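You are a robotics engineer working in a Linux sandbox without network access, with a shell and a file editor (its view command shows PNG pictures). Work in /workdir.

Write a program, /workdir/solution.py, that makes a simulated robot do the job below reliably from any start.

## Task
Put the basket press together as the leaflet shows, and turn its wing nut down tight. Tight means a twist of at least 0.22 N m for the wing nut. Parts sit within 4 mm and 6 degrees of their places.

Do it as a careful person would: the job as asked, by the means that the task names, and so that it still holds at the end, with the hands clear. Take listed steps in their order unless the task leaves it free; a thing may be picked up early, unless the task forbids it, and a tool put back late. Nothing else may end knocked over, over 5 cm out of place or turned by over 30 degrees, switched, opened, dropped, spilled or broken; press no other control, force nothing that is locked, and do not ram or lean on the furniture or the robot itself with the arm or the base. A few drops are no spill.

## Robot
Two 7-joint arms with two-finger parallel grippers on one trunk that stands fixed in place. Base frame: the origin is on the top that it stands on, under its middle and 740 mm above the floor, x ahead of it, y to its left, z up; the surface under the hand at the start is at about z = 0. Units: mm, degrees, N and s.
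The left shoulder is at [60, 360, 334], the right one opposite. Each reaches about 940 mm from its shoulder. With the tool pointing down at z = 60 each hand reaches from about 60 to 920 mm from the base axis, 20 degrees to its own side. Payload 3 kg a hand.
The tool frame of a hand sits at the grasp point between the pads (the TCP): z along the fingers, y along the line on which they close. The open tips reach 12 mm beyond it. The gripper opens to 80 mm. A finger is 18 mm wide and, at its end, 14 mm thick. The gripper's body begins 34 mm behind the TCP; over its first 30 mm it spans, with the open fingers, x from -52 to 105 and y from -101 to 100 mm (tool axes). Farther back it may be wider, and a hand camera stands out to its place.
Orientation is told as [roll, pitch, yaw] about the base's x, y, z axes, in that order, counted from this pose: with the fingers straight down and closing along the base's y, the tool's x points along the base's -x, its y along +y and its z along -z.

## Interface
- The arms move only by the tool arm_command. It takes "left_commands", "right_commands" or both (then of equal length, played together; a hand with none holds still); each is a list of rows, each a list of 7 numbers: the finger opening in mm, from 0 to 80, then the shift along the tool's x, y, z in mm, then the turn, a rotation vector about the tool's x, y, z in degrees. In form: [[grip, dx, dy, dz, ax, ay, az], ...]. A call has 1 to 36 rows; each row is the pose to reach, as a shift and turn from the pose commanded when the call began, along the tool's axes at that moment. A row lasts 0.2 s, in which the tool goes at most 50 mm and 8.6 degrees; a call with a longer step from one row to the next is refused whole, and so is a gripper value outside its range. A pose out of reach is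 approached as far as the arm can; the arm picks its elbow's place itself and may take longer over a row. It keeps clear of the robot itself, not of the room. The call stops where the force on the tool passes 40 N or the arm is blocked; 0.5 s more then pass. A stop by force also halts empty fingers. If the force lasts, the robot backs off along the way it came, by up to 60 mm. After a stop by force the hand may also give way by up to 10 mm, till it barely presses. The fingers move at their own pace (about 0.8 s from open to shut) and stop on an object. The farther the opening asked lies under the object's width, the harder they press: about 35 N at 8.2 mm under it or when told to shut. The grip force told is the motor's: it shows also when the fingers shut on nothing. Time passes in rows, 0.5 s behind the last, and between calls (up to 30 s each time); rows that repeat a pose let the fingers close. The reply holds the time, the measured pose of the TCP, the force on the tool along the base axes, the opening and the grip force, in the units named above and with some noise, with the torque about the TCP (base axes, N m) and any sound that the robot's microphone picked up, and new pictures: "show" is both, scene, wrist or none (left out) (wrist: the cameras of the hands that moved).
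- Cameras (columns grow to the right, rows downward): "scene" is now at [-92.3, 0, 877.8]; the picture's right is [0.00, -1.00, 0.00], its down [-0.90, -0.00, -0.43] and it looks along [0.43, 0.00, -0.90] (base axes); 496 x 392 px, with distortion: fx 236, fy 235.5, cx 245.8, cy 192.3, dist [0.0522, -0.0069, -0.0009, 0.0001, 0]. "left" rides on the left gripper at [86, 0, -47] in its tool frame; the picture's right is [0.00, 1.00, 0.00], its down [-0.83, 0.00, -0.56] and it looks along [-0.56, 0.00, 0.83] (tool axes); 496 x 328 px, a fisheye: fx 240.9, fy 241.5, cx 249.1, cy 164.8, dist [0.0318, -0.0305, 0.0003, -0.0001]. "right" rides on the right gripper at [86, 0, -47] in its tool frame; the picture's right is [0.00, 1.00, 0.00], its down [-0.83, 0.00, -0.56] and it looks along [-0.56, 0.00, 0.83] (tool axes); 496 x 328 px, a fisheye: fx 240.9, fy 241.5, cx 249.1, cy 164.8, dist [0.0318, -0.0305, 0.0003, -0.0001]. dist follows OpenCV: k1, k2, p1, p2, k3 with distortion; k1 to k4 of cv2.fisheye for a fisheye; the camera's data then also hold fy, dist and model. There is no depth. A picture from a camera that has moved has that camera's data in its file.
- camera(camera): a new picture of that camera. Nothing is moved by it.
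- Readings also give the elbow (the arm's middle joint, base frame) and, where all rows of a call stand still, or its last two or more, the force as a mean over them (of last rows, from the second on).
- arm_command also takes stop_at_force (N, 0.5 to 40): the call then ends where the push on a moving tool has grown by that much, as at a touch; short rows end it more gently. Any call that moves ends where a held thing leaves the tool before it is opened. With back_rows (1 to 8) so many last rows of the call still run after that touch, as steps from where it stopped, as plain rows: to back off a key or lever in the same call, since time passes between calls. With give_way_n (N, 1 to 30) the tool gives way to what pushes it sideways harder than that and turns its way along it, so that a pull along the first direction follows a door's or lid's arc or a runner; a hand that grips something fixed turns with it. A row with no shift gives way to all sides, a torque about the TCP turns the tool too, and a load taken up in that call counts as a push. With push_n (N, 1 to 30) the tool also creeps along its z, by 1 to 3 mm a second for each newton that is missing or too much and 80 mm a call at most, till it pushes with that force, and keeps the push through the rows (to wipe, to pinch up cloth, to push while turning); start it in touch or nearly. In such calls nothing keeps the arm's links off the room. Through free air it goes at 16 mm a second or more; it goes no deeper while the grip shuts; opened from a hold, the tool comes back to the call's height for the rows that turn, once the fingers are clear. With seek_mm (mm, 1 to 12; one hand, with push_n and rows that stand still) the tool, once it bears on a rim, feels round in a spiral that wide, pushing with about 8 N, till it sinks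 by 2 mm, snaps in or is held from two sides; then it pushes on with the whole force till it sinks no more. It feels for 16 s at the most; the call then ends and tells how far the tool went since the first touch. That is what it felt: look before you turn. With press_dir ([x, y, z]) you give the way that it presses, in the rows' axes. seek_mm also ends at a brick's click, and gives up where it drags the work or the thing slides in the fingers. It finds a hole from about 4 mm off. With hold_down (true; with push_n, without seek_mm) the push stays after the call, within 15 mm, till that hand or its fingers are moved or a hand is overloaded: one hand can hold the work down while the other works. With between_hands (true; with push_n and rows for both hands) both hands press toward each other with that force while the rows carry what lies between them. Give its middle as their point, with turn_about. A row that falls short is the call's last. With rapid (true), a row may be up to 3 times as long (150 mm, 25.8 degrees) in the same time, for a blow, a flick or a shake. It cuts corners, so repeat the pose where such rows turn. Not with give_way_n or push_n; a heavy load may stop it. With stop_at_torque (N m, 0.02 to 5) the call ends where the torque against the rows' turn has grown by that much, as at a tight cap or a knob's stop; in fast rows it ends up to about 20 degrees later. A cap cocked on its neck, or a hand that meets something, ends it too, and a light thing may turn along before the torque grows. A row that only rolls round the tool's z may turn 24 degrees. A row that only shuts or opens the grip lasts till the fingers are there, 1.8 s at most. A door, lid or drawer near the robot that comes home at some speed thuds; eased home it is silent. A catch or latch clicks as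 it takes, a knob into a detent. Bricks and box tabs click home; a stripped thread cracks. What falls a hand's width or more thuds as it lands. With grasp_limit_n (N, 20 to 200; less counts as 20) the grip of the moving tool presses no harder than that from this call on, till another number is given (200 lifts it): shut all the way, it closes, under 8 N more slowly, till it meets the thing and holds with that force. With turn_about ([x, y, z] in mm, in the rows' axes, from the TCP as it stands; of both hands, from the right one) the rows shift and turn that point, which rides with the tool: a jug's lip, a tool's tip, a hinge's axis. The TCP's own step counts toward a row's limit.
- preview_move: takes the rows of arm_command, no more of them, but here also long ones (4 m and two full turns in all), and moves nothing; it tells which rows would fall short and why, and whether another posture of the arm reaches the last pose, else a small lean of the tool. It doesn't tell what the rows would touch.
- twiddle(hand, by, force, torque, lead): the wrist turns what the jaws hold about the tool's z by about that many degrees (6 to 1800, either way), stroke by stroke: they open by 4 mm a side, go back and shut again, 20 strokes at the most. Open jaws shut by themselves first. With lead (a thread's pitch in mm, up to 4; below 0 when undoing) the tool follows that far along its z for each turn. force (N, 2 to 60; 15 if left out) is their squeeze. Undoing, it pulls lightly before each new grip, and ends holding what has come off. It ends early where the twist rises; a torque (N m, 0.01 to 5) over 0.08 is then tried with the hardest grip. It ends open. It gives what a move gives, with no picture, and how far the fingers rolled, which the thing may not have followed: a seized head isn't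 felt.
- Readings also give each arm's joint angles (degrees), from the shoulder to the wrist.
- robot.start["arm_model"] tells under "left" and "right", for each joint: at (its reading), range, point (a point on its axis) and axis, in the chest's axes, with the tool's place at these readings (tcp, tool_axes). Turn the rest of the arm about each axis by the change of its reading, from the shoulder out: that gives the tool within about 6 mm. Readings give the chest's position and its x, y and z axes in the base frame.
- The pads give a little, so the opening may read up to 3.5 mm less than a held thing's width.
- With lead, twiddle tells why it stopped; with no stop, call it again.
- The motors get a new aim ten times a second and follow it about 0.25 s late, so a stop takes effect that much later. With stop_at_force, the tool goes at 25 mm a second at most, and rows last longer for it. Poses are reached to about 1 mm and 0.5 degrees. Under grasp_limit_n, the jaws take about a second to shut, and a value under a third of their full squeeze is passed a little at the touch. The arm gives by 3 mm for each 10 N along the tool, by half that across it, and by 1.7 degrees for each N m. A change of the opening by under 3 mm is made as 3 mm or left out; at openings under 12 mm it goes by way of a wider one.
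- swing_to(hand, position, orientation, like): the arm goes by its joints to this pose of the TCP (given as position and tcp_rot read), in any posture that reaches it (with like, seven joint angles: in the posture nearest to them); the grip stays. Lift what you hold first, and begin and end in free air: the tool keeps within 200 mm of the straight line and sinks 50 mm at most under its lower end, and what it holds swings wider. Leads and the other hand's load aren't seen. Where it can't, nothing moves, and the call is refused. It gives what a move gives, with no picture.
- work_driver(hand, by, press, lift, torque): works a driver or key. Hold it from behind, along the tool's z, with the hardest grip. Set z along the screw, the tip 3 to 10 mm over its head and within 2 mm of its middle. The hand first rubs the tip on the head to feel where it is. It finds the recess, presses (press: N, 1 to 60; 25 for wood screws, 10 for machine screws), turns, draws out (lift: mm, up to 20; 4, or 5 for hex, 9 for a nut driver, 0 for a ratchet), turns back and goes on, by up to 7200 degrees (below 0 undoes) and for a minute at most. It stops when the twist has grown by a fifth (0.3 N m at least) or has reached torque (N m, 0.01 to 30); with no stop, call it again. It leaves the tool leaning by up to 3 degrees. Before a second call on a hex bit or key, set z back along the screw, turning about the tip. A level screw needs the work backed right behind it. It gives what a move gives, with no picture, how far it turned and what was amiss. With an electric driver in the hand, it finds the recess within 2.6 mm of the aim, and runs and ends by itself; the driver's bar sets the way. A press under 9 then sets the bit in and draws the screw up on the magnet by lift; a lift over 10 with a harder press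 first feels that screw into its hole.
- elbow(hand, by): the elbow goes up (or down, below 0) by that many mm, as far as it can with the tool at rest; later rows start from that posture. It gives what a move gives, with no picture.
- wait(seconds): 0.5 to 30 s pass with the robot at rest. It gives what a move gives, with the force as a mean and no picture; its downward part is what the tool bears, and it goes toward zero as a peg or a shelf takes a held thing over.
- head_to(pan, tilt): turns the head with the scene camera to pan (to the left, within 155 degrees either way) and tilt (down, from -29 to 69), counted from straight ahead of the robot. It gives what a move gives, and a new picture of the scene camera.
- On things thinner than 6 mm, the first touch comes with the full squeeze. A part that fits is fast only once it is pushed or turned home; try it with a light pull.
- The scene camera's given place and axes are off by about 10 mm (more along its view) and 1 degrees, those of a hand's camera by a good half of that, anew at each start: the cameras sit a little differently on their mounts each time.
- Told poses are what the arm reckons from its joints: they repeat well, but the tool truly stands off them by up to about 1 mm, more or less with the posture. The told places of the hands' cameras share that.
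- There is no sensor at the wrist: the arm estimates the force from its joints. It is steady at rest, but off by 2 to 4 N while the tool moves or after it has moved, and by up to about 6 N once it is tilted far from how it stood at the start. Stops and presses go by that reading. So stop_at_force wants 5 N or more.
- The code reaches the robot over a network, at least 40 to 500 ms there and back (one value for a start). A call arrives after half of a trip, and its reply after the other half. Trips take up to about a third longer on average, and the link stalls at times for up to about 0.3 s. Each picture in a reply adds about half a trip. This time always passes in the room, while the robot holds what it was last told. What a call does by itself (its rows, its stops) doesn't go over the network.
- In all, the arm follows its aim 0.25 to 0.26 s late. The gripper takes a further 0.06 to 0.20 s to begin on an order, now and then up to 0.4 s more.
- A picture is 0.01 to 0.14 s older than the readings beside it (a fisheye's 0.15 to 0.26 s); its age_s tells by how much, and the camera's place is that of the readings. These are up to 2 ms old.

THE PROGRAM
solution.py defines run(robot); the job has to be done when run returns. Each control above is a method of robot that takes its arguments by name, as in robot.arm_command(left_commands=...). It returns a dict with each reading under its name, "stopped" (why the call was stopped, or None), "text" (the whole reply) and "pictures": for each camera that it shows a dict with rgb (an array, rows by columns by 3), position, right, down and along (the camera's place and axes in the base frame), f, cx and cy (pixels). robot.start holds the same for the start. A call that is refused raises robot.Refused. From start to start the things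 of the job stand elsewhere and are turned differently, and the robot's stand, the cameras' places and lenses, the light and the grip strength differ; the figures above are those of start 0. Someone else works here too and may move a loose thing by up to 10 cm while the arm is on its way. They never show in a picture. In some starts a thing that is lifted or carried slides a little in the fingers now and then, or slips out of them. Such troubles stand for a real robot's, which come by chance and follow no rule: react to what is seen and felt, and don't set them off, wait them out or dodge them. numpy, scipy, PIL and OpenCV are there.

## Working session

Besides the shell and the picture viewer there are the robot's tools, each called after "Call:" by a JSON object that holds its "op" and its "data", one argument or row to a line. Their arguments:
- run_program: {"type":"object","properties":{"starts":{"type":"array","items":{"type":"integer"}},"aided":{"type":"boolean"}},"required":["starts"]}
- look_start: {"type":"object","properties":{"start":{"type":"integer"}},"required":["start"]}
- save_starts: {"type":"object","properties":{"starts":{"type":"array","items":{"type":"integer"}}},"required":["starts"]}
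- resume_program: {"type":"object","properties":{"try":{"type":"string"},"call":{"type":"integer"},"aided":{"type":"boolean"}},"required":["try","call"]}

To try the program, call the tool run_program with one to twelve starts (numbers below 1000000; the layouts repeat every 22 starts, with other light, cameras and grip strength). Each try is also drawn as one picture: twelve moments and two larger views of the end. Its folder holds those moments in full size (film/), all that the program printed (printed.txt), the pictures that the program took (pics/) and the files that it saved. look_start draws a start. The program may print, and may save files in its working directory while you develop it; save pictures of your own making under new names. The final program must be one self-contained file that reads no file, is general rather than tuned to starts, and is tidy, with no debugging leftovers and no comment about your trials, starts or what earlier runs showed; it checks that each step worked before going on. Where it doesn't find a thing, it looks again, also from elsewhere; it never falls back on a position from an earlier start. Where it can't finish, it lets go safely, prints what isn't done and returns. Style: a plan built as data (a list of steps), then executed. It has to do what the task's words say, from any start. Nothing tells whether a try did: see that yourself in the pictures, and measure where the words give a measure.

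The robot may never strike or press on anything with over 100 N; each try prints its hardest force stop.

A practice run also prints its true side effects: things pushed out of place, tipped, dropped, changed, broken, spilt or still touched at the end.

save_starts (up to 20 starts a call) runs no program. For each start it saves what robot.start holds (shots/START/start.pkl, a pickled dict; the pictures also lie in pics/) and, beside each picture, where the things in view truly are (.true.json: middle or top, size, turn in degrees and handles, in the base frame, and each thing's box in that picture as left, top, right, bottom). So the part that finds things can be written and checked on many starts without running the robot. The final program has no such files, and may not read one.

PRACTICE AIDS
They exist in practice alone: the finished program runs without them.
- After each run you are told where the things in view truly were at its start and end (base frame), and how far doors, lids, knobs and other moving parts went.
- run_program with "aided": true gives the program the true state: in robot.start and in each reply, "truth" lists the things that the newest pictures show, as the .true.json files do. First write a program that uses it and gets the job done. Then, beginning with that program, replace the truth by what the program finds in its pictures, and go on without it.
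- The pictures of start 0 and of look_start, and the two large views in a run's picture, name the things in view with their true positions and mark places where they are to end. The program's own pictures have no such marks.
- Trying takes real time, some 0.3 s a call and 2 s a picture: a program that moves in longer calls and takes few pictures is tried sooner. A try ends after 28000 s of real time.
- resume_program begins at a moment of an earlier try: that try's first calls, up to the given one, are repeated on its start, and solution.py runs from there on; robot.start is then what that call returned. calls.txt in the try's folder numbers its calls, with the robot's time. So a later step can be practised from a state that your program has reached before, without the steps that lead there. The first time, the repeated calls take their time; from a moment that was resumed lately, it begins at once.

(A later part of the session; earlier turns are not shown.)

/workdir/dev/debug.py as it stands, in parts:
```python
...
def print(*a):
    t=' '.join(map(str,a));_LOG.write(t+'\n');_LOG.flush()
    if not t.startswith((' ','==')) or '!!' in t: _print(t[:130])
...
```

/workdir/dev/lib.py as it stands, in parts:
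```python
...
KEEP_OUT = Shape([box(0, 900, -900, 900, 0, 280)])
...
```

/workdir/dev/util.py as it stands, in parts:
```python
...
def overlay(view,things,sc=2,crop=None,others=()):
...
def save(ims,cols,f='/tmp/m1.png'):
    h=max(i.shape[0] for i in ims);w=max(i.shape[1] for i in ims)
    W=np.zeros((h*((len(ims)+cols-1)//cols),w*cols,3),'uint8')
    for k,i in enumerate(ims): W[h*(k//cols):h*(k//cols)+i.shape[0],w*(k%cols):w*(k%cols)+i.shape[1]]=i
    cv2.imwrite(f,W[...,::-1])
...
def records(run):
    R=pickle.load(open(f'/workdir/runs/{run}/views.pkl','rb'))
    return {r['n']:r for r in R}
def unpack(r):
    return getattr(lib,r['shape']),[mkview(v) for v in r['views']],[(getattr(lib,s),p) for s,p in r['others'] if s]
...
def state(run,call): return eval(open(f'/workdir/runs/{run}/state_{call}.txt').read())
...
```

Call:
{"op": "run_program", "data": {
  "starts": [0,3,7,9,14,16,17,18,20],
  "aided": true
}}

```text
start 0: the program ran to its end; ended at 680 s after 261 calls; force stops 0; side effects: none; picture: runs/026_start0/film.png
truly, at the start (base frame, mm): basket press middle [281.0, -10.0, 77.0], turned 134.0 degrees; oak stave middle [380.0, 367.0, 53.0], turned -90.0 degrees; oak stave middle [380.0, 309.0, 53.0], turned -90.0 degrees; oak stave middle [380.0, 251.0, 53.0], turned -90.0 degrees; oak stave middle [380.0, 193.0, 53.0], turned -90.0 degrees; oak stave middle [260.0, 367.0, 53.0], turned -90.0 degrees; oak stave middle [260.0, 309.0, 53.0], turned -90.0 degrees; oak stave middle [260.0, 251.0, 53.0], turned -90.0 degrees; oak stave middle [260.0, 193.0, 53.0], turned -90.0 degrees; pressing plate middle [185.0, -229.0, 25.0], turned 25.0 degrees; steel hoop middle [347.0, -240.0, 17.0], turned 12.0 degrees; pressing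 block middle [414.0, -415.0, 45.0], turned 100.0 degrees; brass collar middle [335.0, -427.0, 11.0], turned -177.0 degrees; wing nut middle [181.0, -391.0, 24.0], turned -78.0 degrees; press leaflet middle [562.0, -18.0, 133.0], turned -89.0 degrees; fittings board middle [289.0, -295.0, 5.0], turned -94.0 degrees
truly, at the end (base frame, mm): basket press middle [281.0, -10.0, 77.0], turned 134.0 degrees; oak stave middle [380.0, 367.0, 53.0], turned -90.0 degrees; oak stave middle [380.0, 309.0, 53.0], turned -90.0 degrees; oak stave middle [380.0, 251.0, 53.0], turned -90.0 degrees; oak stave middle [380.0, 193.0, 53.0], turned -90.0 degrees; oak stave middle [260.0, 367.0, 53.0], turned -90.0 degrees; oak stave middle [260.0, 309.0, 53.0], turned -90.0 degrees; oak stave middle [260.0, 251.0, 53.0], turned -90.0 degrees; oak stave middle [260.0, 193.0, 53.0], turned -90.0 degrees; pressing plate middle [273.0, -17.0, 45.0], turned 24.0 degrees; steel hoop middle [347.0, -240.0, 17.0], turned 12.0 degrees; pressing block middle [273.0, -17.0, 95.0], turned 174.0 degrees; brass collar middle [273.0, -17.0, 135.0], turned 17.0 degrees; wing nut middle [273.0, -18.0, 153.0], turned -104.0 degrees; gilt-rimmed glass middle [262.0, -585.0, 51.0], turned -90.0 degrees; gilt-rimmed glass middle [262.0, -705.0, 51.0], turned -90.0 degrees
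ALL DONE
real 1309s cpu 120s calls 261

start 3: the program ran to its end; ended at 751 s after 339 calls; force stops 0; side effects: none; picture: runs/026_start3/film.png
truly, at the start (base frame, mm): basket press middle [262.0, -131.0, 77.0], turned -94.0 degrees; oak stave middle [432.0, 283.0, 53.0], turned -92.0 degrees; oak stave middle [431.0, 225.0, 53.0], turned -92.0 degrees; oak stave middle [429.0, 167.0, 53.0], turned -92.0 degrees; oak stave middle [428.0, 109.0, 53.0], turned -92.0 degrees; oak stave middle [312.0, 286.0, 53.0], turned -92.0 degrees; oak stave middle [311.0, 228.0, 53.0], turned -92.0 degrees; oak stave middle [309.0, 170.0, 53.0], turned -92.0 degrees; oak stave middle [308.0, 113.0, 53.0], turned -92.0 degrees; pressing plate middle [240.0, -397.0, 25.0], turned -17.0 degrees; steel hoop middle [400.0, -329.0, 17.0], turned 68.0 degrees; pressing block middle [455.0, -499.0, 45.0], turned 148.0 degrees; brass collar middle [389.0, -449.0, 15.0], turned 74.0 degrees; wing nut middle [167.0, -496.0, 14.0], turned 129.0 degrees; press leaflet middle [606.0, -112.0, 133.0], turned -90.0 degrees; fittings board middle [340.0, -400.0, 5.0], turned -90.0 degrees
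truly, at the end (base frame, mm): basket press middle [262.0, -131.0, 77.0], turned -94.0 degrees; oak stave middle [432.0, 283.0, 53.0], turned -92.0 degrees; oak stave middle [431.0, 225.0, 53.0], turned -92.0 degrees; oak stave middle [429.0, 167.0, 53.0], turned -92.0 degrees; oak stave middle [428.0, 109.0, 53.0], turned -92.0 degrees; oak stave middle [312.0, 286.0, 53.0], turned -92.0 degrees; oak stave middle [311.0, 228.0, 53.0], turned -92.0 degrees; oak stave middle [309.0, 170.0, 53.0], turned -92.0 degrees; oak stave middle [308.0, 113.0, 53.0], turned -92.0 degrees; pressing plate middle [272.0, -131.0, 45.0], turned 24.0 degrees; steel hoop middle [400.0, -329.0, 17.0], turned 68.0 degrees; pressing block middle [272.0, -131.0, 95.0], turned -156.0 degrees; brass collar middle [272.0, -131.0, 135.0], turned 130.0 degrees; wing nut middle [272.0, -132.0, 153.0], turned -150.0 degrees; gilt-rimmed glass middle [312.0, -685.0, 51.0], turned -90.0 degrees; gilt-rimmed glass middle [312.0, -805.0, 51.0], turned -90.0 degrees
Trouble when trying to put the block on the plate: the block is no longer where it was
Trouble when trying to put the wing nut on the spindle: the fingers do not get hold of the nut
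Trouble when trying to put the wing nut on the spindle: the fingers do not get hold of the nut
ALL DONE
real 1391s cpu 151s calls 339

start 7: the program ran to its end; ended at 863 s after 350 calls; force stops 0; side effects: none; picture: runs/026_start7/film.png
truly, at the start (base frame, mm): basket press middle [317.0, -92.0, 77.0], turned -160.0 degrees; oak stave middle [429.0, 259.0, 53.0], turned -90.0 degrees; oak stave middle [429.0, 201.0, 53.0], turned -90.0 degrees; oak stave middle [429.0, 143.0, 53.0], turned -90.0 degrees; oak stave middle [429.0, 85.0, 53.0], turned -90.0 degrees; oak stave middle [309.0, 259.0, 53.0], turned -90.0 degrees; oak stave middle [309.0, 201.0, 53.0], turned -90.0 degrees; oak stave middle [309.0, 143.0, 53.0], turned -90.0 degrees; oak stave middle [309.0, 85.0, 53.0], turned -90.0 degrees; pressing plate middle [239.0, -305.0, 25.0], turned 87.0 degrees; steel hoop middle [411.0, -385.0, 17.0], turned 122.0 degrees; pressing block middle [516.0, -554.0, 19.0], turned 38.0 degrees; brass collar middle [361.0, -512.0, 15.0], turned 21.0 degrees; wing nut middle [181.0, -435.0, 18.0], turned -154.0 degrees; fittings board middle [340.0, -400.0, 5.0], turned -90.0 degrees; press leaflet middle [607.0, -113.0, 133.0], turned -91.0 degrees
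truly, at the end (base frame, mm): basket press middle [317.0, -92.0, 77.0], turned -160.0 degrees; oak stave middle [429.0, 259.0, 53.0], turned -90.0 degrees; oak stave middle [429.0, 201.0, 53.0], turned -90.0 degrees; oak stave middle [429.0, 143.0, 53.0], turned -90.0 degrees; oak stave middle [429.0, 85.0, 53.0], turned -90.0 degrees; oak stave middle [309.0, 259.0, 53.0], turned -90.0 degrees; oak stave middle [309.0, 201.0, 53.0], turned -90.0 degrees; oak stave middle [309.0, 143.0, 53.0], turned -90.0 degrees; oak stave middle [309.0, 85.0, 53.0], turned -90.0 degrees; pressing plate middle [321.0, -101.0, 45.0], turned 108.0 degrees; steel hoop middle [411.0, -385.0, 17.0], turned 122.0 degrees; pressing block middle [320.0, -102.0, 95.0], turned 108.0 degrees; brass collar middle [321.0, -102.0, 135.0], turned 99.0 degrees; wing nut middle [321.0, -102.0, 153.0], turned 171.0 degrees; gilt-rimmed glass middle [312.0, -685.0, 51.0], turned -90.0 degrees; gilt-rimmed glass middle [312.0, -805.0, 51.0], turned -90.0 degrees
Trouble when trying to put the wing nut on the spindle: the robot refuses every way for the right arm
ALL DONE
real 1484s cpu 164s calls 338

start 9: the program ran to its end; ended at 702 s after 319 calls; force stops 0; side effects: none; picture: runs/026_start9/film.png
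truly, at the start (base frame, mm): basket press middle [310.0, 3.0, 77.0], turned 172.0 degrees; oak stave middle [430.0, 367.0, 53.0], turned -90.0 degrees; oak stave middle [430.0, 309.0, 53.0], turned -90.0 degrees; oak stave middle [430.0, 251.0, 53.0], turned -90.0 degrees; oak stave middle [430.0, 193.0, 53.0], turned -90.0 degrees; oak stave middle [310.0, 367.0, 53.0], turned -90.0 degrees; oak stave middle [310.0, 309.0, 53.0], turned -90.0 degrees; oak stave middle [310.0, 251.0, 53.0], turned -90.0 degrees; oak stave middle [310.0, 193.0, 53.0], turned -90.0 degrees; pressing plate middle [160.0, -191.0, 20.0], turned -138.0 degrees; steel hoop middle [394.0, -203.0, 17.0], turned -144.0 degrees; pressing block middle [417.0, -464.0, 18.0], turned 0.0 degrees; brass collar middle [359.0, -369.0, 15.0], turned -87.0 degrees; wing nut middle [177.0, -328.0, 14.0], turned -120.0 degrees; press leaflet middle [614.0, -22.0, 133.0], turned -90.0 degrees; stave board middle [340.0, 280.0, 12.0], turned -90.0 degrees
truly, at the end (base frame, mm): basket press middle [310.0, 3.0, 77.0], turned 172.0 degrees; oak stave middle [430.0, 367.0, 53.0], turned -90.0 degrees; oak stave middle [430.0, 309.0, 53.0], turned -90.0 degrees; oak stave middle [430.0, 251.0, 53.0], turned -90.0 degrees; oak stave middle [430.0, 193.0, 53.0], turned -90.0 degrees; oak stave middle [310.0, 367.0, 53.0], turned -90.0 degrees; oak stave middle [310.0, 309.0, 53.0], turned -90.0 degrees; oak stave middle [310.0, 251.0, 53.0], turned -90.0 degrees; oak stave middle [310.0, 193.0, 53.0], turned -90.0 degrees; pressing plate middle [309.0, -7.0, 45.0], turned -164.0 degrees; steel hoop middle [394.0, -203.0, 17.0], turned -144.0 degrees; pressing block middle [308.0, -7.0, 95.0], turned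 -54.0 degrees; brass collar middle [309.0, -7.0, 135.0], turned -36.0 degrees; wing nut middle [308.0, -7.0, 153.0], turned -114.0 degrees; gilt-rimmed glass middle [312.0, -585.0, 51.0], turned -90.0 degrees; gilt-rimmed glass middle [312.0, -705.0, 51.0], turned -90.0 degrees
Trouble when trying to put the plate on the spindle: the plate has slipped
ALL DONE
real 1316s cpu 137s calls 319

start 14: the program ran to its end; ended at 948 s after 389 calls; force stops 0; side effects: none; picture: runs/026_start14/film.png
truly, at the start (base frame, mm): basket press middle [261.0, -2.0, 77.0], turned -15.0 degrees; oak stave middle [440.0, 378.0, 53.0], turned -94.0 degrees; oak stave middle [436.0, 320.0, 53.0], turned -94.0 degrees; oak stave middle [432.0, 262.0, 53.0], turned -94.0 degrees; oak stave middle [427.0, 204.0, 53.0], turned -94.0 degrees; oak stave middle [321.0, 387.0, 53.0], turned -94.0 degrees; oak stave middle [316.0, 329.0, 53.0], turned -94.0 degrees; oak stave middle [312.0, 271.0, 53.0], turned -94.0 degrees; oak stave middle [308.0, 213.0, 53.0], turned -94.0 degrees; pressing plate middle [201.0, -253.0, 25.0], turned 134.0 degrees; steel hoop middle [369.0, -233.0, 17.0], turned 4.0 degrees; pressing block middle [453.0, -452.0, 19.0], turned -171.0 degrees; brass collar middle [486.0, -348.0, 15.0], turned 115.0 degrees; wing nut middle [172.0, -363.0, 12.0], turned 111.0 degrees; press leaflet middle [610.0, -10.0, 133.0], turned -90.0 degrees; stave board middle [344.0, 298.0, 12.0], turned -94.0 degrees
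truly, at the end (base frame, mm): basket press middle [261.0, -1.0, 77.0], turned -15.0 degrees; oak stave middle [440.0, 378.0, 53.0], turned -94.0 degrees; oak stave middle [436.0, 320.0, 53.0], turned -94.0 degrees; oak stave middle [432.0, 262.0, 53.0], turned -94.0 degrees; oak stave middle [427.0, 204.0, 53.0], turned -94.0 degrees; oak stave middle [321.0, 387.0, 53.0], turned -94.0 degrees; oak stave middle [316.0, 329.0, 53.0], turned -94.0 degrees; oak stave middle [312.0, 271.0, 53.0], turned -94.0 degrees; oak stave middle [308.0, 213.0, 53.0], turned -94.0 degrees; pressing plate middle [264.0, 9.0, 45.0], turned 134.0 degrees; steel hoop middle [370.0, -232.0, 17.0], turned 4.0 degrees; pressing block middle [264.0, 10.0, 95.0], turned 89.0 degrees; brass collar middle [264.0, 9.0, 135.0], turned 157.0 degrees; wing nut middle [263.0, 9.0, 153.0], turned 19.0 degrees; gilt-rimmed glass middle [312.0, -585.0, 51.0], turned -90.0 degrees; gilt-rimmed glass middle [312.0, -705.0, 51.0], turned -90.0 degrees
Trouble when trying to put the collar on the block: stopped (right hand): the held thing left the tool; the commanded pose is now 
ALL DONE
real 1602s cpu 190s calls 389

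start 16: the program ran to its end; ended at 1276 s after 520 calls; force stops 0; side effects: none; picture: runs/026_start16/film.png
truly, at the start (base frame, mm): basket press middle [253.0, 2.0, 77.0], turned -120.0 degrees; oak stave middle [430.0, 367.0, 53.0], turned -90.0 degrees; oak stave middle [430.0, 309.0, 53.0], turned -90.0 degrees; oak stave middle [430.0, 251.0, 53.0], turned -90.0 degrees; oak stave middle [430.0, 193.0, 53.0], turned -90.0 degrees; oak stave middle [310.0, 367.0, 53.0], turned -90.0 degrees; oak stave middle [310.0, 309.0, 53.0], turned -90.0 degrees; oak stave middle [310.0, 251.0, 53.0], turned -90.0 degrees; oak stave middle [310.0, 193.0, 53.0], turned -90.0 degrees; pressing plate middle [223.0, -291.0, 25.0], turned 96.0 degrees; steel hoop middle [354.0, -248.0, 17.0], turned 105.0 degrees; pressing block middle [428.0, -404.0, 45.0], turned -68.0 degrees; brass collar middle [312.0, -360.0, 15.0], turned -21.0 degrees; press leaflet middle [610.0, -10.0, 133.0], turned -90.0 degrees; fittings board middle [332.0, -303.0, 5.0], turned -82.0 degrees
truly, at the end (base frame, mm): basket press middle [253.0, 2.0, 77.0], turned -120.0 degrees; oak stave middle [430.0, 367.0, 53.0], turned -90.0 degrees; oak stave middle [430.0, 309.0, 53.0], turned -90.0 degrees; oak stave middle [430.0, 251.0, 53.0], turned -90.0 degrees; oak stave middle [430.0, 193.0, 53.0], turned -90.0 degrees; oak stave middle [310.0, 367.0, 53.0], turned -90.0 degrees; oak stave middle [310.0, 309.0, 53.0], turned -90.0 degrees; oak stave middle [310.0, 251.0, 53.0], turned -90.0 degrees; oak stave middle [310.0, 193.0, 53.0], turned -90.0 degrees; pressing plate middle [262.0, -3.0, 45.0], turned 96.0 degrees; steel hoop middle [430.0, -231.0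, 17.0], turned 124.0 degrees; pressing block middle [262.0, -2.0, 95.0], turned -7.0 degrees; brass collar middle [262.0, -3.0, 135.0], turned 31.0 degrees; wing nut middle [197.0, -446.0, 12.0], turned 80.0 degrees; gilt-rimmed glass middle [312.0, -585.0, 51.0], turned -90.0 degrees; gilt-rimmed glass middle [312.0, -705.0, 51.0], turned -90.0 degrees
Trouble when trying to put the collar on the block: stopped (right hand): the held thing left the tool; the commanded pose is now 
Trouble when trying to put the collar on the block: the fingers do not get hold of the collar
Trouble when trying to put the collar on the block: the fingers do not get hold of the collar
Trouble when trying to put the wing nut on the spindle: the right hand cannot look at [ 137. -457.   12.]
Trouble when trying to put the wing nut on the spindle: the nut cannot be held so as to fit it
  !!MOVED fittings board [334.0, -304.0, 5.0] -81.0 -> [357.0, -305.0, 5.0] -78.0 by call 330
  !!MOVED fittings board [357.0, -305.0, 5.0] -78.0 -> [378.0, -306.0, 5.0] -75.0 by call 366
  !!MOVED fittings board [378.0, -306.0, 5.0] -75.0 -> [395.0, -303.0, 5.0] -72.0 by call 402
Trouble when trying to put the wing nut on the spindle: there is no way to take the nut
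Trouble when trying to put the wing nut on the spindle: there is no way to take the nut
Trouble when trying to put the wing nut on the spindle: there is no way to take the nut
  !!MOVED fittings board [395.0, -303.0, 5.0] -72.0 -> [410.0, -298.0, 5.0] -68.0 by call 456
  !!MOVED press leaflet [610.0, -10.0, 133.0] -90.0 -> [621.0, -4.0, 133.0] -87.0 by call 463
  !!MOVED fittings board [410.0, -298.0, 5.0] -68.0 -> [429.0, -291.0, 5.0] -62.0 by call 492
Trouble when trying to put the wing nut on the spindle: there is no way to take the nut
Trouble when trying to put the wing nut on the spindle: there is no way to take the nut
NOT DONE put the wing nut on the spindle
real 1720s cpu 300s calls 519

start 17: the program ran to its end; ended at 700 s after 317 calls; force stops 0; side effects: none; picture: runs/026_start17/film.png
truly, at the start (base frame, mm): basket press middle [302.0, -13.0, 77.0], turned 140.0 degrees; oak stave middle [439.0, 347.0, 53.0], turned -92.0 degrees; oak stave middle [436.0, 290.0, 53.0], turned -92.0 degrees; oak stave middle [434.0, 232.0, 53.0], turned -92.0 degrees; oak stave middle [432.0, 174.0, 53.0], turned -92.0 degrees; oak stave middle [319.0, 352.0, 53.0], turned -92.0 degrees; oak stave middle [317.0, 294.0, 53.0], turned -92.0 degrees; oak stave middle [314.0, 236.0, 53.0], turned -92.0 degrees; oak stave middle [312.0, 178.0, 53.0], turned -92.0 degrees; pressing plate middle [175.0, -247.0, 21.0], turned 63.0 degrees; steel hoop middle [374.0, -256.0, 17.0], turned 164.0 degrees; pressing block middle [490.0, -375.0, 45.0], turned 172.0 degrees; brass collar middle [364.0, -427.0, 11.0], turned -105.0 degrees; press leaflet middle [613.0, -33.0, 133.0], turned -91.0 degrees; stave board middle [346.0, 264.0, 12.0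], turned -92.0 degrees; fittings board middle [347.0, -296.0, 5.0], turned -87.0 degrees
truly, at the end (base frame, mm): basket press middle [302.0, -13.0, 77.0], turned 140.0 degrees; oak stave middle [439.0, 347.0, 53.0], turned -92.0 degrees; oak stave middle [436.0, 290.0, 53.0], turned -92.0 degrees; oak stave middle [434.0, 232.0, 53.0], turned -92.0 degrees; oak stave middle [432.0, 174.0, 53.0], turned -92.0 degrees; oak stave middle [319.0, 352.0, 53.0], turned -92.0 degrees; oak stave middle [317.0, 294.0, 53.0], turned -92.0 degrees; oak stave middle [314.0, 236.0, 53.0], turned -92.0 degrees; oak stave middle [312.0, 178.0, 53.0], turned -92.0 degrees; pressing plate middle [296.0, -21.0, 45.0], turned 52.0 degrees; steel hoop middle [379.0, -256.0, 17.0], turned 166.0 degrees; pressing block middle [295.0, -20.0, 95.0], turned -138.0 degrees; brass collar middle [295.0, -22.0, 135.0], turned 69.0 degrees; wing nut middle [295.0, -21.0, 153.0], turned -83.0 degrees; gilt-rimmed glass middle [312.0, -585.0, 51.0], turned -90.0 degrees; gilt-rimmed glass middle [312.0, -705.0, 51.0], turned -90.0 degrees
  !!MOVED fittings board [347.0, -296.0, 5.0] -87.0 -> [351.0, -299.0, 5.0] -85.0 by call 170
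ALL DONE
real 1268s cpu 142s calls 317

start 18: the program ran to its end; ended at 676 s after 310 calls; force stops 0; side effects: none; picture: runs/026_start18/film.png
truly, at the start (base frame, mm): basket press middle [310.0, -65.0, 77.0], turned -85.0 degrees; oak stave middle [383.0, 326.0, 53.0], turned -89.0 degrees; oak stave middle [384.0, 268.0, 53.0], turned -89.0 degrees; oak stave middle [385.0, 210.0, 53.0], turned -89.0 degrees; oak stave middle [386.0, 152.0, 53.0], turned -89.0 degrees; oak stave middle [263.0, 324.0, 53.0], turned -89.0 degrees; oak stave middle [264.0, 266.0, 53.0], turned -89.0 degrees; oak stave middle [265.0, 208.0, 53.0], turned -89.0 degrees; oak stave middle [266.0, 150.0, 53.0], turned -89.0 degrees; pressing plate middle [127.0, -227.0, 21.0], turned -82.0 degrees; steel hoop middle [306.0, -267.0, 17.0], turned -143.0 degrees; pressing block middle [403.0, -388.0, 45.0], turned -174.0 degrees; brass collar middle [323.0, -430.0, 15.0], turned 102.0 degrees; wing nut middle [178.0, -318.0, 24.0], turned -48.0 degrees; press leaflet middle [560.0, -60.0, 133.0], turned -90.0 degrees; fittings board middle [300.0, -347.0, 5.0], turned -89.0 degrees
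truly, at the end (base frame, mm): basket press middle [310.0, -65.0, 77.0], turned -85.0 degrees; oak stave middle [383.0, 326.0, 53.0], turned -89.0 degrees; oak stave middle [384.0, 268.0, 53.0], turned -89.0 degrees; oak stave middle [385.0, 210.0, 53.0], turned -89.0 degrees; oak stave middle [386.0, 152.0, 53.0], turned -89.0 degrees; oak stave middle [263.0, 324.0, 53.0], turned -89.0 degrees; oak stave middle [264.0, 266.0, 53.0], turned -89.0 degrees; oak stave middle [265.0, 208.0, 53.0], turned -89.0 degrees; oak stave middle [266.0, 150.0, 53.0], turned -89.0 degrees; pressing plate middle [320.0, -63.0, 45.0], turned -86.0 degrees; steel hoop middle [306.0, -267.0, 17.0], turned -143.0 degrees; pressing block middle [320.0, -63.0, 95.0], turned -124.0 degrees; brass collar middle [321.0, -63.0, 135.0], turned 167.0 degrees; wing nut middle [320.0, -64.0, 153.0], turned 19.0 degrees; gilt-rimmed glass middle [262.0, -635.0, 51.0], turned -90.0 degrees; gilt-rimmed glass middle [262.0, -755.0, 51.0], turned -90.0 degrees
Trouble when trying to put the plate on the spindle: stopped (right hand): the held thing left the tool; the commanded pose is now
ALL DONE
real 1288s cpu 141s calls 310

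start 20: the program ran to its end; ended at 637 s after 275 calls; force stops 0; side effects: none; picture: runs/026_start20/film.png
truly, at the start (base frame, mm): basket press middle [237.0, -32.0, 77.0], turned -170.0 degrees; oak stave middle [430.0, 317.0, 53.0], turned -90.0 degrees; oak stave middle [430.0, 259.0, 53.0], turned -90.0 degrees; oak stave middle [430.0, 201.0, 53.0], turned -90.0 degrees; oak stave middle [430.0, 143.0, 53.0], turned -90.0 degrees; oak stave middle [310.0, 317.0, 53.0], turned -90.0 degrees; oak stave middle [310.0, 259.0, 53.0], turned -90.0 degrees; oak stave middle [310.0, 201.0, 53.0], turned -90.0 degrees; oak stave middle [310.0, 143.0, 53.0], turned -90.0 degrees; pressing plate middle [213.0, -260.0, 25.0], turned -59.0 degrees; steel hoop middle [385.0, -246.0, 17.0], turned 175.0 degrees; pressing block middle [369.0, -389.0, 45.0], turned -7.0 degrees; brass collar middle [392.0, -474.0, 15.0], turned -82.0 degrees; wing nut middle [196.0, -430.0, 24.0], turned -124.0 degrees; press leaflet middle [605.0, -48.0, 133.0], turned -91.0 degrees; fittings board middle [308.0, -357.0, 5.0], turned -92.0 degrees
truly, at the end (base frame, mm): basket press middle [237.0, -32.0, 77.0], turned -170.0 degrees; oak stave middle [430.0, 317.0, 53.0], turned -90.0 degrees; oak stave middle [430.0, 259.0, 53.0], turned -90.0 degrees; oak stave middle [430.0, 201.0, 53.0], turned -90.0 degrees; oak stave middle [430.0, 143.0, 53.0], turned -90.0 degrees; oak stave middle [310.0, 317.0, 53.0], turned -90.0 degrees; oak stave middle [310.0, 259.0, 53.0], turned -90.0 degrees; oak stave middle [310.0, 201.0, 53.0], turned -90.0 degrees; oak stave middle [310.0, 143.0, 53.0], turned -90.0 degrees; pressing plate middle [239.0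, -42.0, 45.0], turned -35.0 degrees; steel hoop middle [385.0, -246.0, 17.0], turned 175.0 degrees; pressing block middle [238.0, -42.0, 95.0], turned 48.0 degrees; brass collar middle [238.0, -43.0, 135.0], turned -28.0 degrees; wing nut middle [239.0, -43.0, 153.0], turned -73.0 degrees; gilt-rimmed glass middle [312.0, -635.0, 51.0], turned -90.0 degrees; gilt-rimmed glass middle [312.0, -755.0, 51.0], turned -90.0 degrees
ALL DONE
real 1289s cpu 128s calls 275
```

```bash
cd /workdir; grep -v "sight_nut\|others \[" runs/026_start16/log.txt | sed -n '/put the collar/,$p' | cut -c1-210 | head -120
```

```text
== put the collar on the block after call 113 clock 285.5
  #31 inspect COLLAR 0.82 at [ 312.1 -359.7   14.5] tilt 7.2  err [ 0.1  0.3 -0.5] true tilt 0
  plan collar (4.5, 'right', 'grip', 3, 'to', [262.0, -2.0, 134.0]) 5.6s
  #32 take COLLAR 0.83 at [ 311.8 -358.9   16.7] tilt 7.1 d [-0.5 -0.7 -0.3  0.  -0.   0. ] err [-0.2  1.1  1.7] true tilt 0
    c123 r {'stop_at_force': 8} p[311.5, -360.2, 28.5] f[0.3, -0.1, 0.0] t[0.07, 0.1, 0.24] w48.0  
    c124 r {} p[311.5, -360.2, 28.6] f[-0.3, -0.3, 0.3] t[0.05, 0.07, 0.23] w31.0  
    c125 r {'stop_at_force': 14} p[316.0, -369.0, 66.2] f[-0.9, 0.8, -0.4] t[0.01, -0.01, 0.09] w31.0  
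  #33 check_hold COLLAR 0.62 at [ 316.4 -367.4   54.3] tilt 7.2 d [-0.2  0.2 -0.3  0.1  0.   0. ] err [-0.6  1.6  2.3] true tilt 0
    STOPPED swing_to stopped (right hand): the held thing left the tool; the commanded pose is now the measured one
Trouble when trying to put the collar on the block: stopped (right hand): the held thing left the tool; the commanded pose is now the measured one
  #34 locate COLLAR 0.76 at [ 363.1 -267.7   14.8] tilt 2.3  err [ 0.1 -0.7 -0.2] true tilt 0
  #35 inspect COLLAR 0.73 at [ 362.9 -267.6   14.2] tilt 0.8  err [-0.1 -0.6 -0.8] true tilt 0
  plan collar (5.1, 'right', 'grip', 2, 'to', [262.0, -2.0, 134.0]) 1.2s
  #36 take COLLAR 0.81 at [ 362.7 -267.5   14.8] tilt 0.2 d [ 0.1 -0.1 -0.2  0.1  0.1 -0. ] err [-0.3 -0.5 -0.2] true tilt 0
    c149 r {'stop_at_force': 8} p[363.1, -267.1, 36.0] f[0.0, 0.4, 1.7] t[0.11, -0.02, 0.22] w41.9 stopped in row 11 (right hand): the force on the tool changed by as mu 
    c150 r {'stop_at_force': 8} p[363.3, -267.2, 35.8] f[0.5, -0.4, 1.5] t[-0.04, -0.07, 0.23] w41.9 stopped in row 3 (right hand): the force on the tool changed by as muc 
Trouble when trying to put the collar on the block: the fingers do not get hold of the collar
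  #37 inspect COLLAR 0.73 at [ 362.7 -267.4   14. ] tilt 2.6  err [-0.3 -0.4 -1. ] true tilt 0
  plan collar (3.1, 'left', 'grip', 0, 'to', [262.0, -2.0, 134.0]) 1.1s
  #38 take COLLAR 0.77 at [ 362.5 -266.8   14.3] tilt 0.0 d [ 0.3 -0.6 -0.7 -0.  -0.   0. ] err [-0.5  0.2 -0.7] true tilt 0
    c168 l {'stop_at_force': 8} p[363.9, -268.0, 35.9] f[0.5, -0.5, 0.2] t[0.09, 0.17, -0.04] w48.0 stopped in row 11 (left hand): the force on the tool changed by as muc 
    c169 l {'stop_at_force': 8} p[363.0, -267.0, 35.8] f[-0.5, -0.6, -0.7] t[-0.04, 0.0, -0.02] w47.8 stopped in row 3 (left hand): the force on the tool changed by as much 
Trouble when trying to put the collar on the block: the fingers do not get hold of the collar
  #39 inspect COLLAR 0.72 at [ 362.9 -267.4   13.8] tilt 1.7  err [-0.1 -0.4 -1.2] true tilt 0
  drag collar ('right', [362.0, -268.0, 35.0], [-0.55, -0.15, -0.82], [-8.0, 18.0, 0.0]) 1.3s
    c182 r {} p[362.7, -279.4, 94.7] f[-0.9, -0.5, -0.4] t[0.27, 0.01, 0.04] w0.0  
    c185 r {'stop_at_force': 6} p[362.4, -267.4, 35.0] f[-0.3, 0.7, 0.1] t[0.05, -0.07, 0.25] w0.0 stopped in row 15 (right hand): the force on the tool changed by as mu 
    c186 r {'stop_at_force': 6} p[362.4, -267.3, 35.0] f[-0.6, 0.1, 0.1] t[0.06, -0.12, 0.22] w0.0 stopped in row 2 (right hand): the force on the tool changed by as muc 
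    c187 r {'push_n': 7, 'press_dir': [-0.5735764363510459, -0.0, 0.819152044288992]} p[356.1, -249.3, 34.9] f[1.2, -1.4, 5.1] t[0.23, -0.04, 0.15] w0.0  
  #40 inspect COLLAR 0.78 at [ 356.1 -249.3   14.2] tilt 1.5  err [ 0.1 -0.3 -0.8] true tilt 0
  plan collar (3.0, 'left', 'grip', 0, 'to', [262.0, -2.0, 134.0]) 2.9s
  #41 take COLLAR 0.80 at [ 356.1 -248.9   14.5] tilt 0.0 d [-0.3  0.3 -0.5  0.   0.   0. ] err [ 0.1  0.1 -0.5] true tilt 0
    c205 l {'stop_at_force': 8} p[356.1, -249.6, 23.8] f[-0.1, -1.2, -0.6] t[0.33, 0.0, 0.02] w48.0  
    c206 l {} p[356.0, -249.6, 23.9] f[0.2, -1.1, -0.5] t[0.3, 0.02, 0.01] w30.6  
    c207 l {'stop_at_force': 14} p[356.4, -249.3, 63.5] f[-0.6, -0.4, -2.8] t[0.02, -0.02, -0.33] w30.4  
  #42 check_hold COLLAR 0.65 at [ 356.  -249.9   49.6] tilt 0.3 d [ 1.4  0.2 -5.  -0.   0.3 -0. ] err [-0.  -0.9 -1.4] true tilt 0
  #43 check_hold COLLAR 0.58 at [262.7  -2.6 193.3] tilt 0.4 d [ 0.1  0.  -0.  -0.   0.2  0. ] err [-0.3 -0.6 -1.7] true tilt 0
  #44 sees_press PRESS 0.89 at [261.8  -2.8  -0.6] tilt 0.1 d [-0.8  0.2 -0.6  0.   0.1  0.3] 
  #45 check_hold COLLAR 0.65 at [261.5  -3.1 167.9] tilt 0.4 d [ 0.   0.  -0.  -0.   0.2  0. ] err [-0.5 -1.1 -2.1] true tilt 1
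  #46 sees_press PRESS 0.90 at [262.2  -2.7  -0.8] tilt 0.0 d [ 0.2 -0.3 -0.8  0.   0.   0.1] 
    c215 l {'stop_at_force': 10} p[262.3, -1.8, 161.8] f[0.1, -1.9, -0.8] t[0.11, 0.15, 0.15] w30.4  
    c216 l {'stop_at_force': 10} p[262.4, -1.9, 149.5] f[0.2, -1.7, 0.1] t[0.06, 0.23, 0.03] w30.4  
    c220 l {'stop_at_force': 10} p[263.1, -3.4, 152.2] f[0.6, 0.1, 0.6] t[-0.14, 0.14, -0.21] w18.4 stopped in row 12 (left hand): the force on the tool changed by as muc 
    c221 l {'stop_at_force': 10} p[263.0, -3.1, 152.2] f[0.4, -0.4, -0.2] t[-0.12, -0.01, -0.09] w18.4 stopped in row 4 (left hand): the force on the tool changed by as much 
  PUSHED collar 0.1
== put the wing nut on the spindle after call 223 clock 532.5
  #47 inspect NUT 0.67 at [ 167.4 -393.6   10.5] tilt 88.9  err [-0.6 -0.6 -1.5] true tilt 90
  plan nut None 0.0s
  plan nut None 1.4s
  plan nut None 1.7s
  plan nut None 1.7s
  drag nut ('right', [172.0, -395.0, 38.0], [-0.8, 0.21, -0.56], [-30.0, -63.0, 0.0]) 1.0s
    c230 r {} p[224.4, -361.0, 76.9] f[-0.2, -0.7, -1.5] t[0.1, -0.02, -0.13] w0.0  
    c233 r {'stop_at_force': 6} p[172.2, -395.4, 37.6] f[-1.5, 0.1, -0.7] t[0.08, 0.08, 0.24] w0.0 stopped in row 16 (right hand): the force on the tool changed by as mu 
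    c234 r {'stop_at_force': 6} p[172.4, -394.4, 37.4] f[-2.0, 0.4, -1.1] t[0.0, 0.04, 0.17] w0.0 stopped in row 2 (right hand): the force on the tool changed by as muc 
    c235 r {'push_n': 7, 'press_dir': [-0.8290375725550416, -0.0, 0.559192903470747]} p[142.7, -457.6, 24.2] f[-1.8, 3.2, 2.2] t[-0.45, -0.2, 0.3] w0.0  
Trouble when trying to put the wing nut on the spindle: the right hand cannot look at [ 137. -457.   12.]
  #48 locate NUT 0.61 at [ 177.6 -405.2   12.5] tilt 89.1  err [ 0.6 -0.2  0.5] true tilt 90
  #49 inspect NUT 0.63 at [ 177.3 -404.5   12.9] tilt 88.2  err [0.3 0.5 0.9] true tilt 90
  plan nut None 0.0s
  plan nut None 1.3s
  plan nut None 1.4s
  plan nut None 1.3s
  drag nut ('right', [182.0, -402.0, 39.0], [-0.72, -0.41, -0.56], [15.0, -42.0, 0.0]) 0.2s
    c250 r {} p[233.5, -373.5, 79.4] f[-1.5, 0.3, -4.2] t[-0.12, 0.03, 0.19] w0.0  
    c253 r {'stop_at_force': 6} p[181.5, -402.0, 37.3] f[-0.9, 1.5, -2.5] t[-0.1, 0.16, 0.27] w0.0 stopped in row 16 (right hand): the force on the tool changed by as mu 
    c254 r {'stop_at_force': 6} p[182.0, -401.8, 37.3] f[-0.9, 0.8, -2.9] t[-0.02, 0.15, 0.22] w0.0 stopped in row 2 (right hand): the force on the tool changed by as muc 
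    c255 r {'push_n': 7, 'press_dir': [-0.8290375725550416, -0.0, 0.559192903470747]} p[197.5, -443.1, 37.2] f[-2.0, 5.3, 5.5] t[-0.05, 0.2, 0.2] w0.0  
  #50 inspect NUT 0.67 at [ 189.6 -440.    12.5] tilt 92.6  err [0.6 0.  0.5] true tilt 90
  plan nut None 0.0s
  plan nut None 1.4s
  plan nut None 1.5s
  plan nut None 1.4s
  drag nut ('right', [189.0, -440.0, 40.0], [-0.57, 0.0, -0.82], [14.0, -14.0, 0.0]) 0.3s
    c267 r {} p[192.6, -484.8, 98.3] f[-1.0, 1.4, 0.4] t[-0.07, 0.12, 0.08] w0.0  
  REFUSED swing_to it found no way there; nothing moved from [61.4, 54.5, -95.9, 172.9, 69.5, 83.2, -16.5] to [69.0, 63.0, -113.0, 173.0, 58.0, 94.0, -12.0] [192.0, -484.0, 158.0]
    c272 r {'stop_at_force': 6} p[189.4, -440.4, 38.3] f[-1.8, 0.3, -0.1] t[0.11, -0.07, 0.18] w0.0 stopped in row 16 (right hand): the force on the tool changed by as mu 
    c273 r {'stop_at_force': 6} p[189.4, -440.4, 38.3] f[-1.4, 0.4, -0.2] t[0.1, -0.06, 0.15] w0.0 stopped in row 2 (right hand): the force on the tool changed by as muc 
    c274 r {'push_n': 7, 'press_dir': [-0.5735764363510459, -0.0, 0.819152044288992]} p[203.9, -453.7, 38.7] f[-0.1, 4.4, 8.1] t[0.24, 0.11, 0.07] w0.0  
  #51 inspect NUT 0.63 at [ 192.1 -444.7   13.3] tilt 90.7  err [0.1 0.3 1.3] true tilt 90
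  plan nut None 0.0s
  plan nut None 1.5s
  plan nut None 1.5s
  plan nut None 1.4s
  drag nut ('right', [198.0, -442.0, 41.0], [-0.76, -0.44, -0.47], [18.0, -8.0, 0.0]) 0.3s
    c287 r {} p[203.9, -492.1, 98.2] f[-0.1, 0.6, -0.4] t[0.05, 0.07, 0.27] w0.0  
    c291 r {'stop_at_force': 6} p[198.0, -441.4, 36.8] f[-1.3, 1.3, -3.2] t[-0.28, 0.18, 0.24] w0.0 stopped in row 17 (right hand): the force on the tool changed by as mu 
    c292 r {'stop_at_force': 6} p[197.8, -441.3, 36.8] f[-0.8, 1.0, -4.2] t[-0.22, 0.19, 0.11] w0.0 stopped in row 2 (right hand): the force on the tool changed by as muc 
    c293 r {'push_n': 7, 'press_dir': [-0.8829475928589268, -0.0, 0.46947156278589103]} p[216.4, -448.9, 37.0] f[-2.3, 4.4, 10.5] t[-0.01, 0.48, 0.23] w0.0  
  moved fittings board [332.0, -303.0, 5.0] -82.0 -> [334.0, -304.0, 5.0] -81.0 by call 297
  #52 inspect NUT 0.61 at [ 193.3 -444.7   15.2] tilt 89.3  err [0.3 0.3 3.2] true tilt 90
  plan nut None 0.0s
  plan nut None 1.7s
  plan nut None 1.7s
  plan nut None 1.3s
  drag nut ('right', [199.0, -442.0, 44.0], [-0.76, -0.44, -0.47], [18.0, -8.0, 0.0]) 0.5s
    c302 r {} p[210.9, -490.0, 100.0] f[-2.0, 0.9, 0.7] t[0.13, -0.17, -0.07] w0.0  
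    c306 r {'stop_at_force': 6} p[199.1, -441.4, 36.8] f[-0.1, 0.5, -2.1] t[-0.13, 0.13, 0.09] w0.0 stopped in row 19 (right hand): the force on the tool changed by as mu 
    c307 r {'stop_at_force': 6} p[199.1, -441.4, 36.8] f[0.4, 0.4, -2.2] t[-0.12, 0.16, 0.03] w0.0 stopped in row 2 (right hand): the force on the tool changed by as muc 
    c308 r {'push_n': 7, 'press_dir': [-0.8829475928589268, -0.0, 0.46947156278589103]} p[218.1, -448.3, 36.8] f[-2.0, 2.4, 6.9] t[-0.06, 0.18, 0.06] w0.0  
  #53 inspect NUT 0.63 at [ 194.6 -445.6   13.4] tilt 89.9  err [0.6 0.4 1.4] true tilt 90
  plan nut None 0.0s
  plan nut None 1.8s
  plan nut None 1.8s
  plan nut None 1.4s
  drag nut ('right', [199.0, -443.0, 43.0], [-0.72, -0.41, -0.56], [70.0, -8.0, 0.0]) 0.5s
    c320 r {} p[244.2, -396.8, 85.1] f[-0.7, 0.6, -4.2] t[-0.2, -0.01, 0.11] w0.0  
    c324 r {'stop_at_force': 6} p[198.5, -443.2, 37.5] f[-0.8, 0.9, -2.9] t[-0.08, 0.17, 0.08] w0.0 stopped in row 18 (right hand): the force on the tool changed by as mu 
    c325 r {'stop_at_force': 6} p[198.6, -443.3, 37.5] f[-0.5, 0.9, -2.9] t[-0.07, 0.18, 0.07] w0.0 stopped in row 2 (right hand): the force on the tool changed by as muc 
    c326 r {'push_n': 7, 'press_dir': [-0.8290375725550416, -0.0, 0.559192903470747]} p[267.7, -450.8, 26.5] f[-6.2, 0.8, 7.6] t[0.15, -0.52, 0.18] w0.0  
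Trouble when trying to put the wing nut on the spindle: the nut cannot be held so as to fit it
  !!MOVED fittings board [334.0, -304.0, 5.0] -81.0 -> [357.0, -305.0, 5.0] -78.0 by call 330
  #54 inspect NUT 0.00 at [ 268.9 -452.8   21.6] tilt 61.0  err [72.9 -6.8  9.6] true tilt 90
  #55 locate NUT 0.64 at [ 196.5 -446.    12. ] tilt 89.8  err [ 0.5 -0.   0. ] true tilt 90
  #56 inspect NUT 0.62 at [ 196.  -445.8   12.1] tilt 89.5  err [0.  0.2 0.1] true tilt 90
  plan nut None 0.0s
  plan nut None 2.2s
  plan nut None 2.3s
  plan nut None 1.4s
  drag nut ('right', [200.0, -443.0, 43.0], [-0.72, -0.41, -0.56], [70.0, -8.0, 0.0]) 0.4s
```

View /workdir/runs/026_start16/film.png

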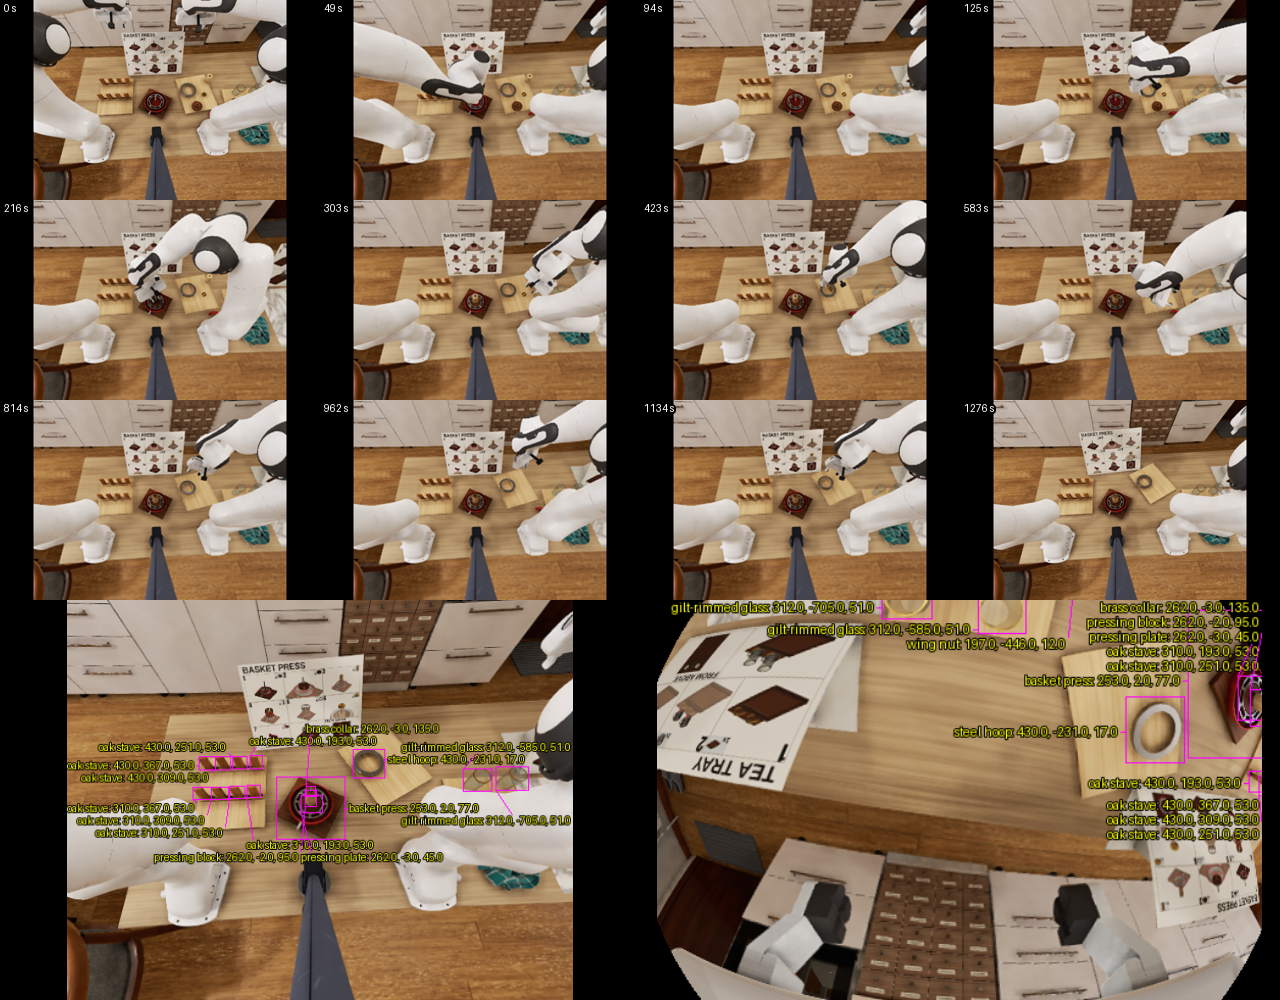

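```bash
cd /workdir/dev; export PYTHONPATH=$PYTHONPATH:/workdir/dev OMP_NUM_THREADS=1
cat > show.py <<'P'
from util import *
R=records(sys.argv[1]);ims=[]
for a in sys.argv[2].split(','):
    n,_,k=a.partition('.');r=R[int(n)];sh,V,O=unpack(r)
    for v in ([V[int(k)]] if k else V[:2]):
        im=np.ascontiguousarray(overlay(v,[(sh,r['pose'])]+[o for o in O if o[0] is not KEEP_OUT],sc=1));cv2.putText(im,a,(5,20),0,.6,(255,255,0),2);ims.append(im)
save(ims,3)
P
python3 show.py 026_start16 35,47,50,53,56.0; grep -n "HOOP\|BOARD" ../runs/026_start16/log.txt | cut -c1-200; python3 -c "
from util import *
S=state('026_start16',113)
print({k:np.array(p)[:3,3].round().tolist() for k,(s,p) in S['things'].items() if 'stave' not in k})"
```

```text
9:  #5 look_over BOARD 0.55 at [339.3 280.6  -0.9] tilt 0.0  
17:  #9 look_over BOARD 0.63 at [ 332.3 -303.4   -0.8] tilt 0.0  
25:  #15 find_fittings HOOP 0.78 at [ 354.4 -247.7   15.8] tilt 0.4  err [ 0.4  0.3 -1.2] true tilt 0
{'press': [262.0, -2.0, -1.0], 'leaflet': [608.0, -11.0, 1.0], 'beyond the left': [337.0, 681.0, -151.0], 'rack': [339.0, 281.0, 0.0], 'beyond the right': [389.0, -699.0, -151.0], 'glass 0': [312.0, -585.0, -1.0], 'glass 1': [312.0, -704.0, -1.0], 'holder 0': [228.0, -545.0, 1.0], 'holder 1': [228.0, -665.0, 1.0], 'collar': [313.0, -360.0, 14.0], 'nut': [168.0, -393.0, 10.0], 'hoop': [354.0, -248.0, 16.0], 'board': [332.0, -303.0, 0.0], 'plate': [262.0, -2.0, 44.0], 'block': [262.0, -2.0, 94.0]}
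```

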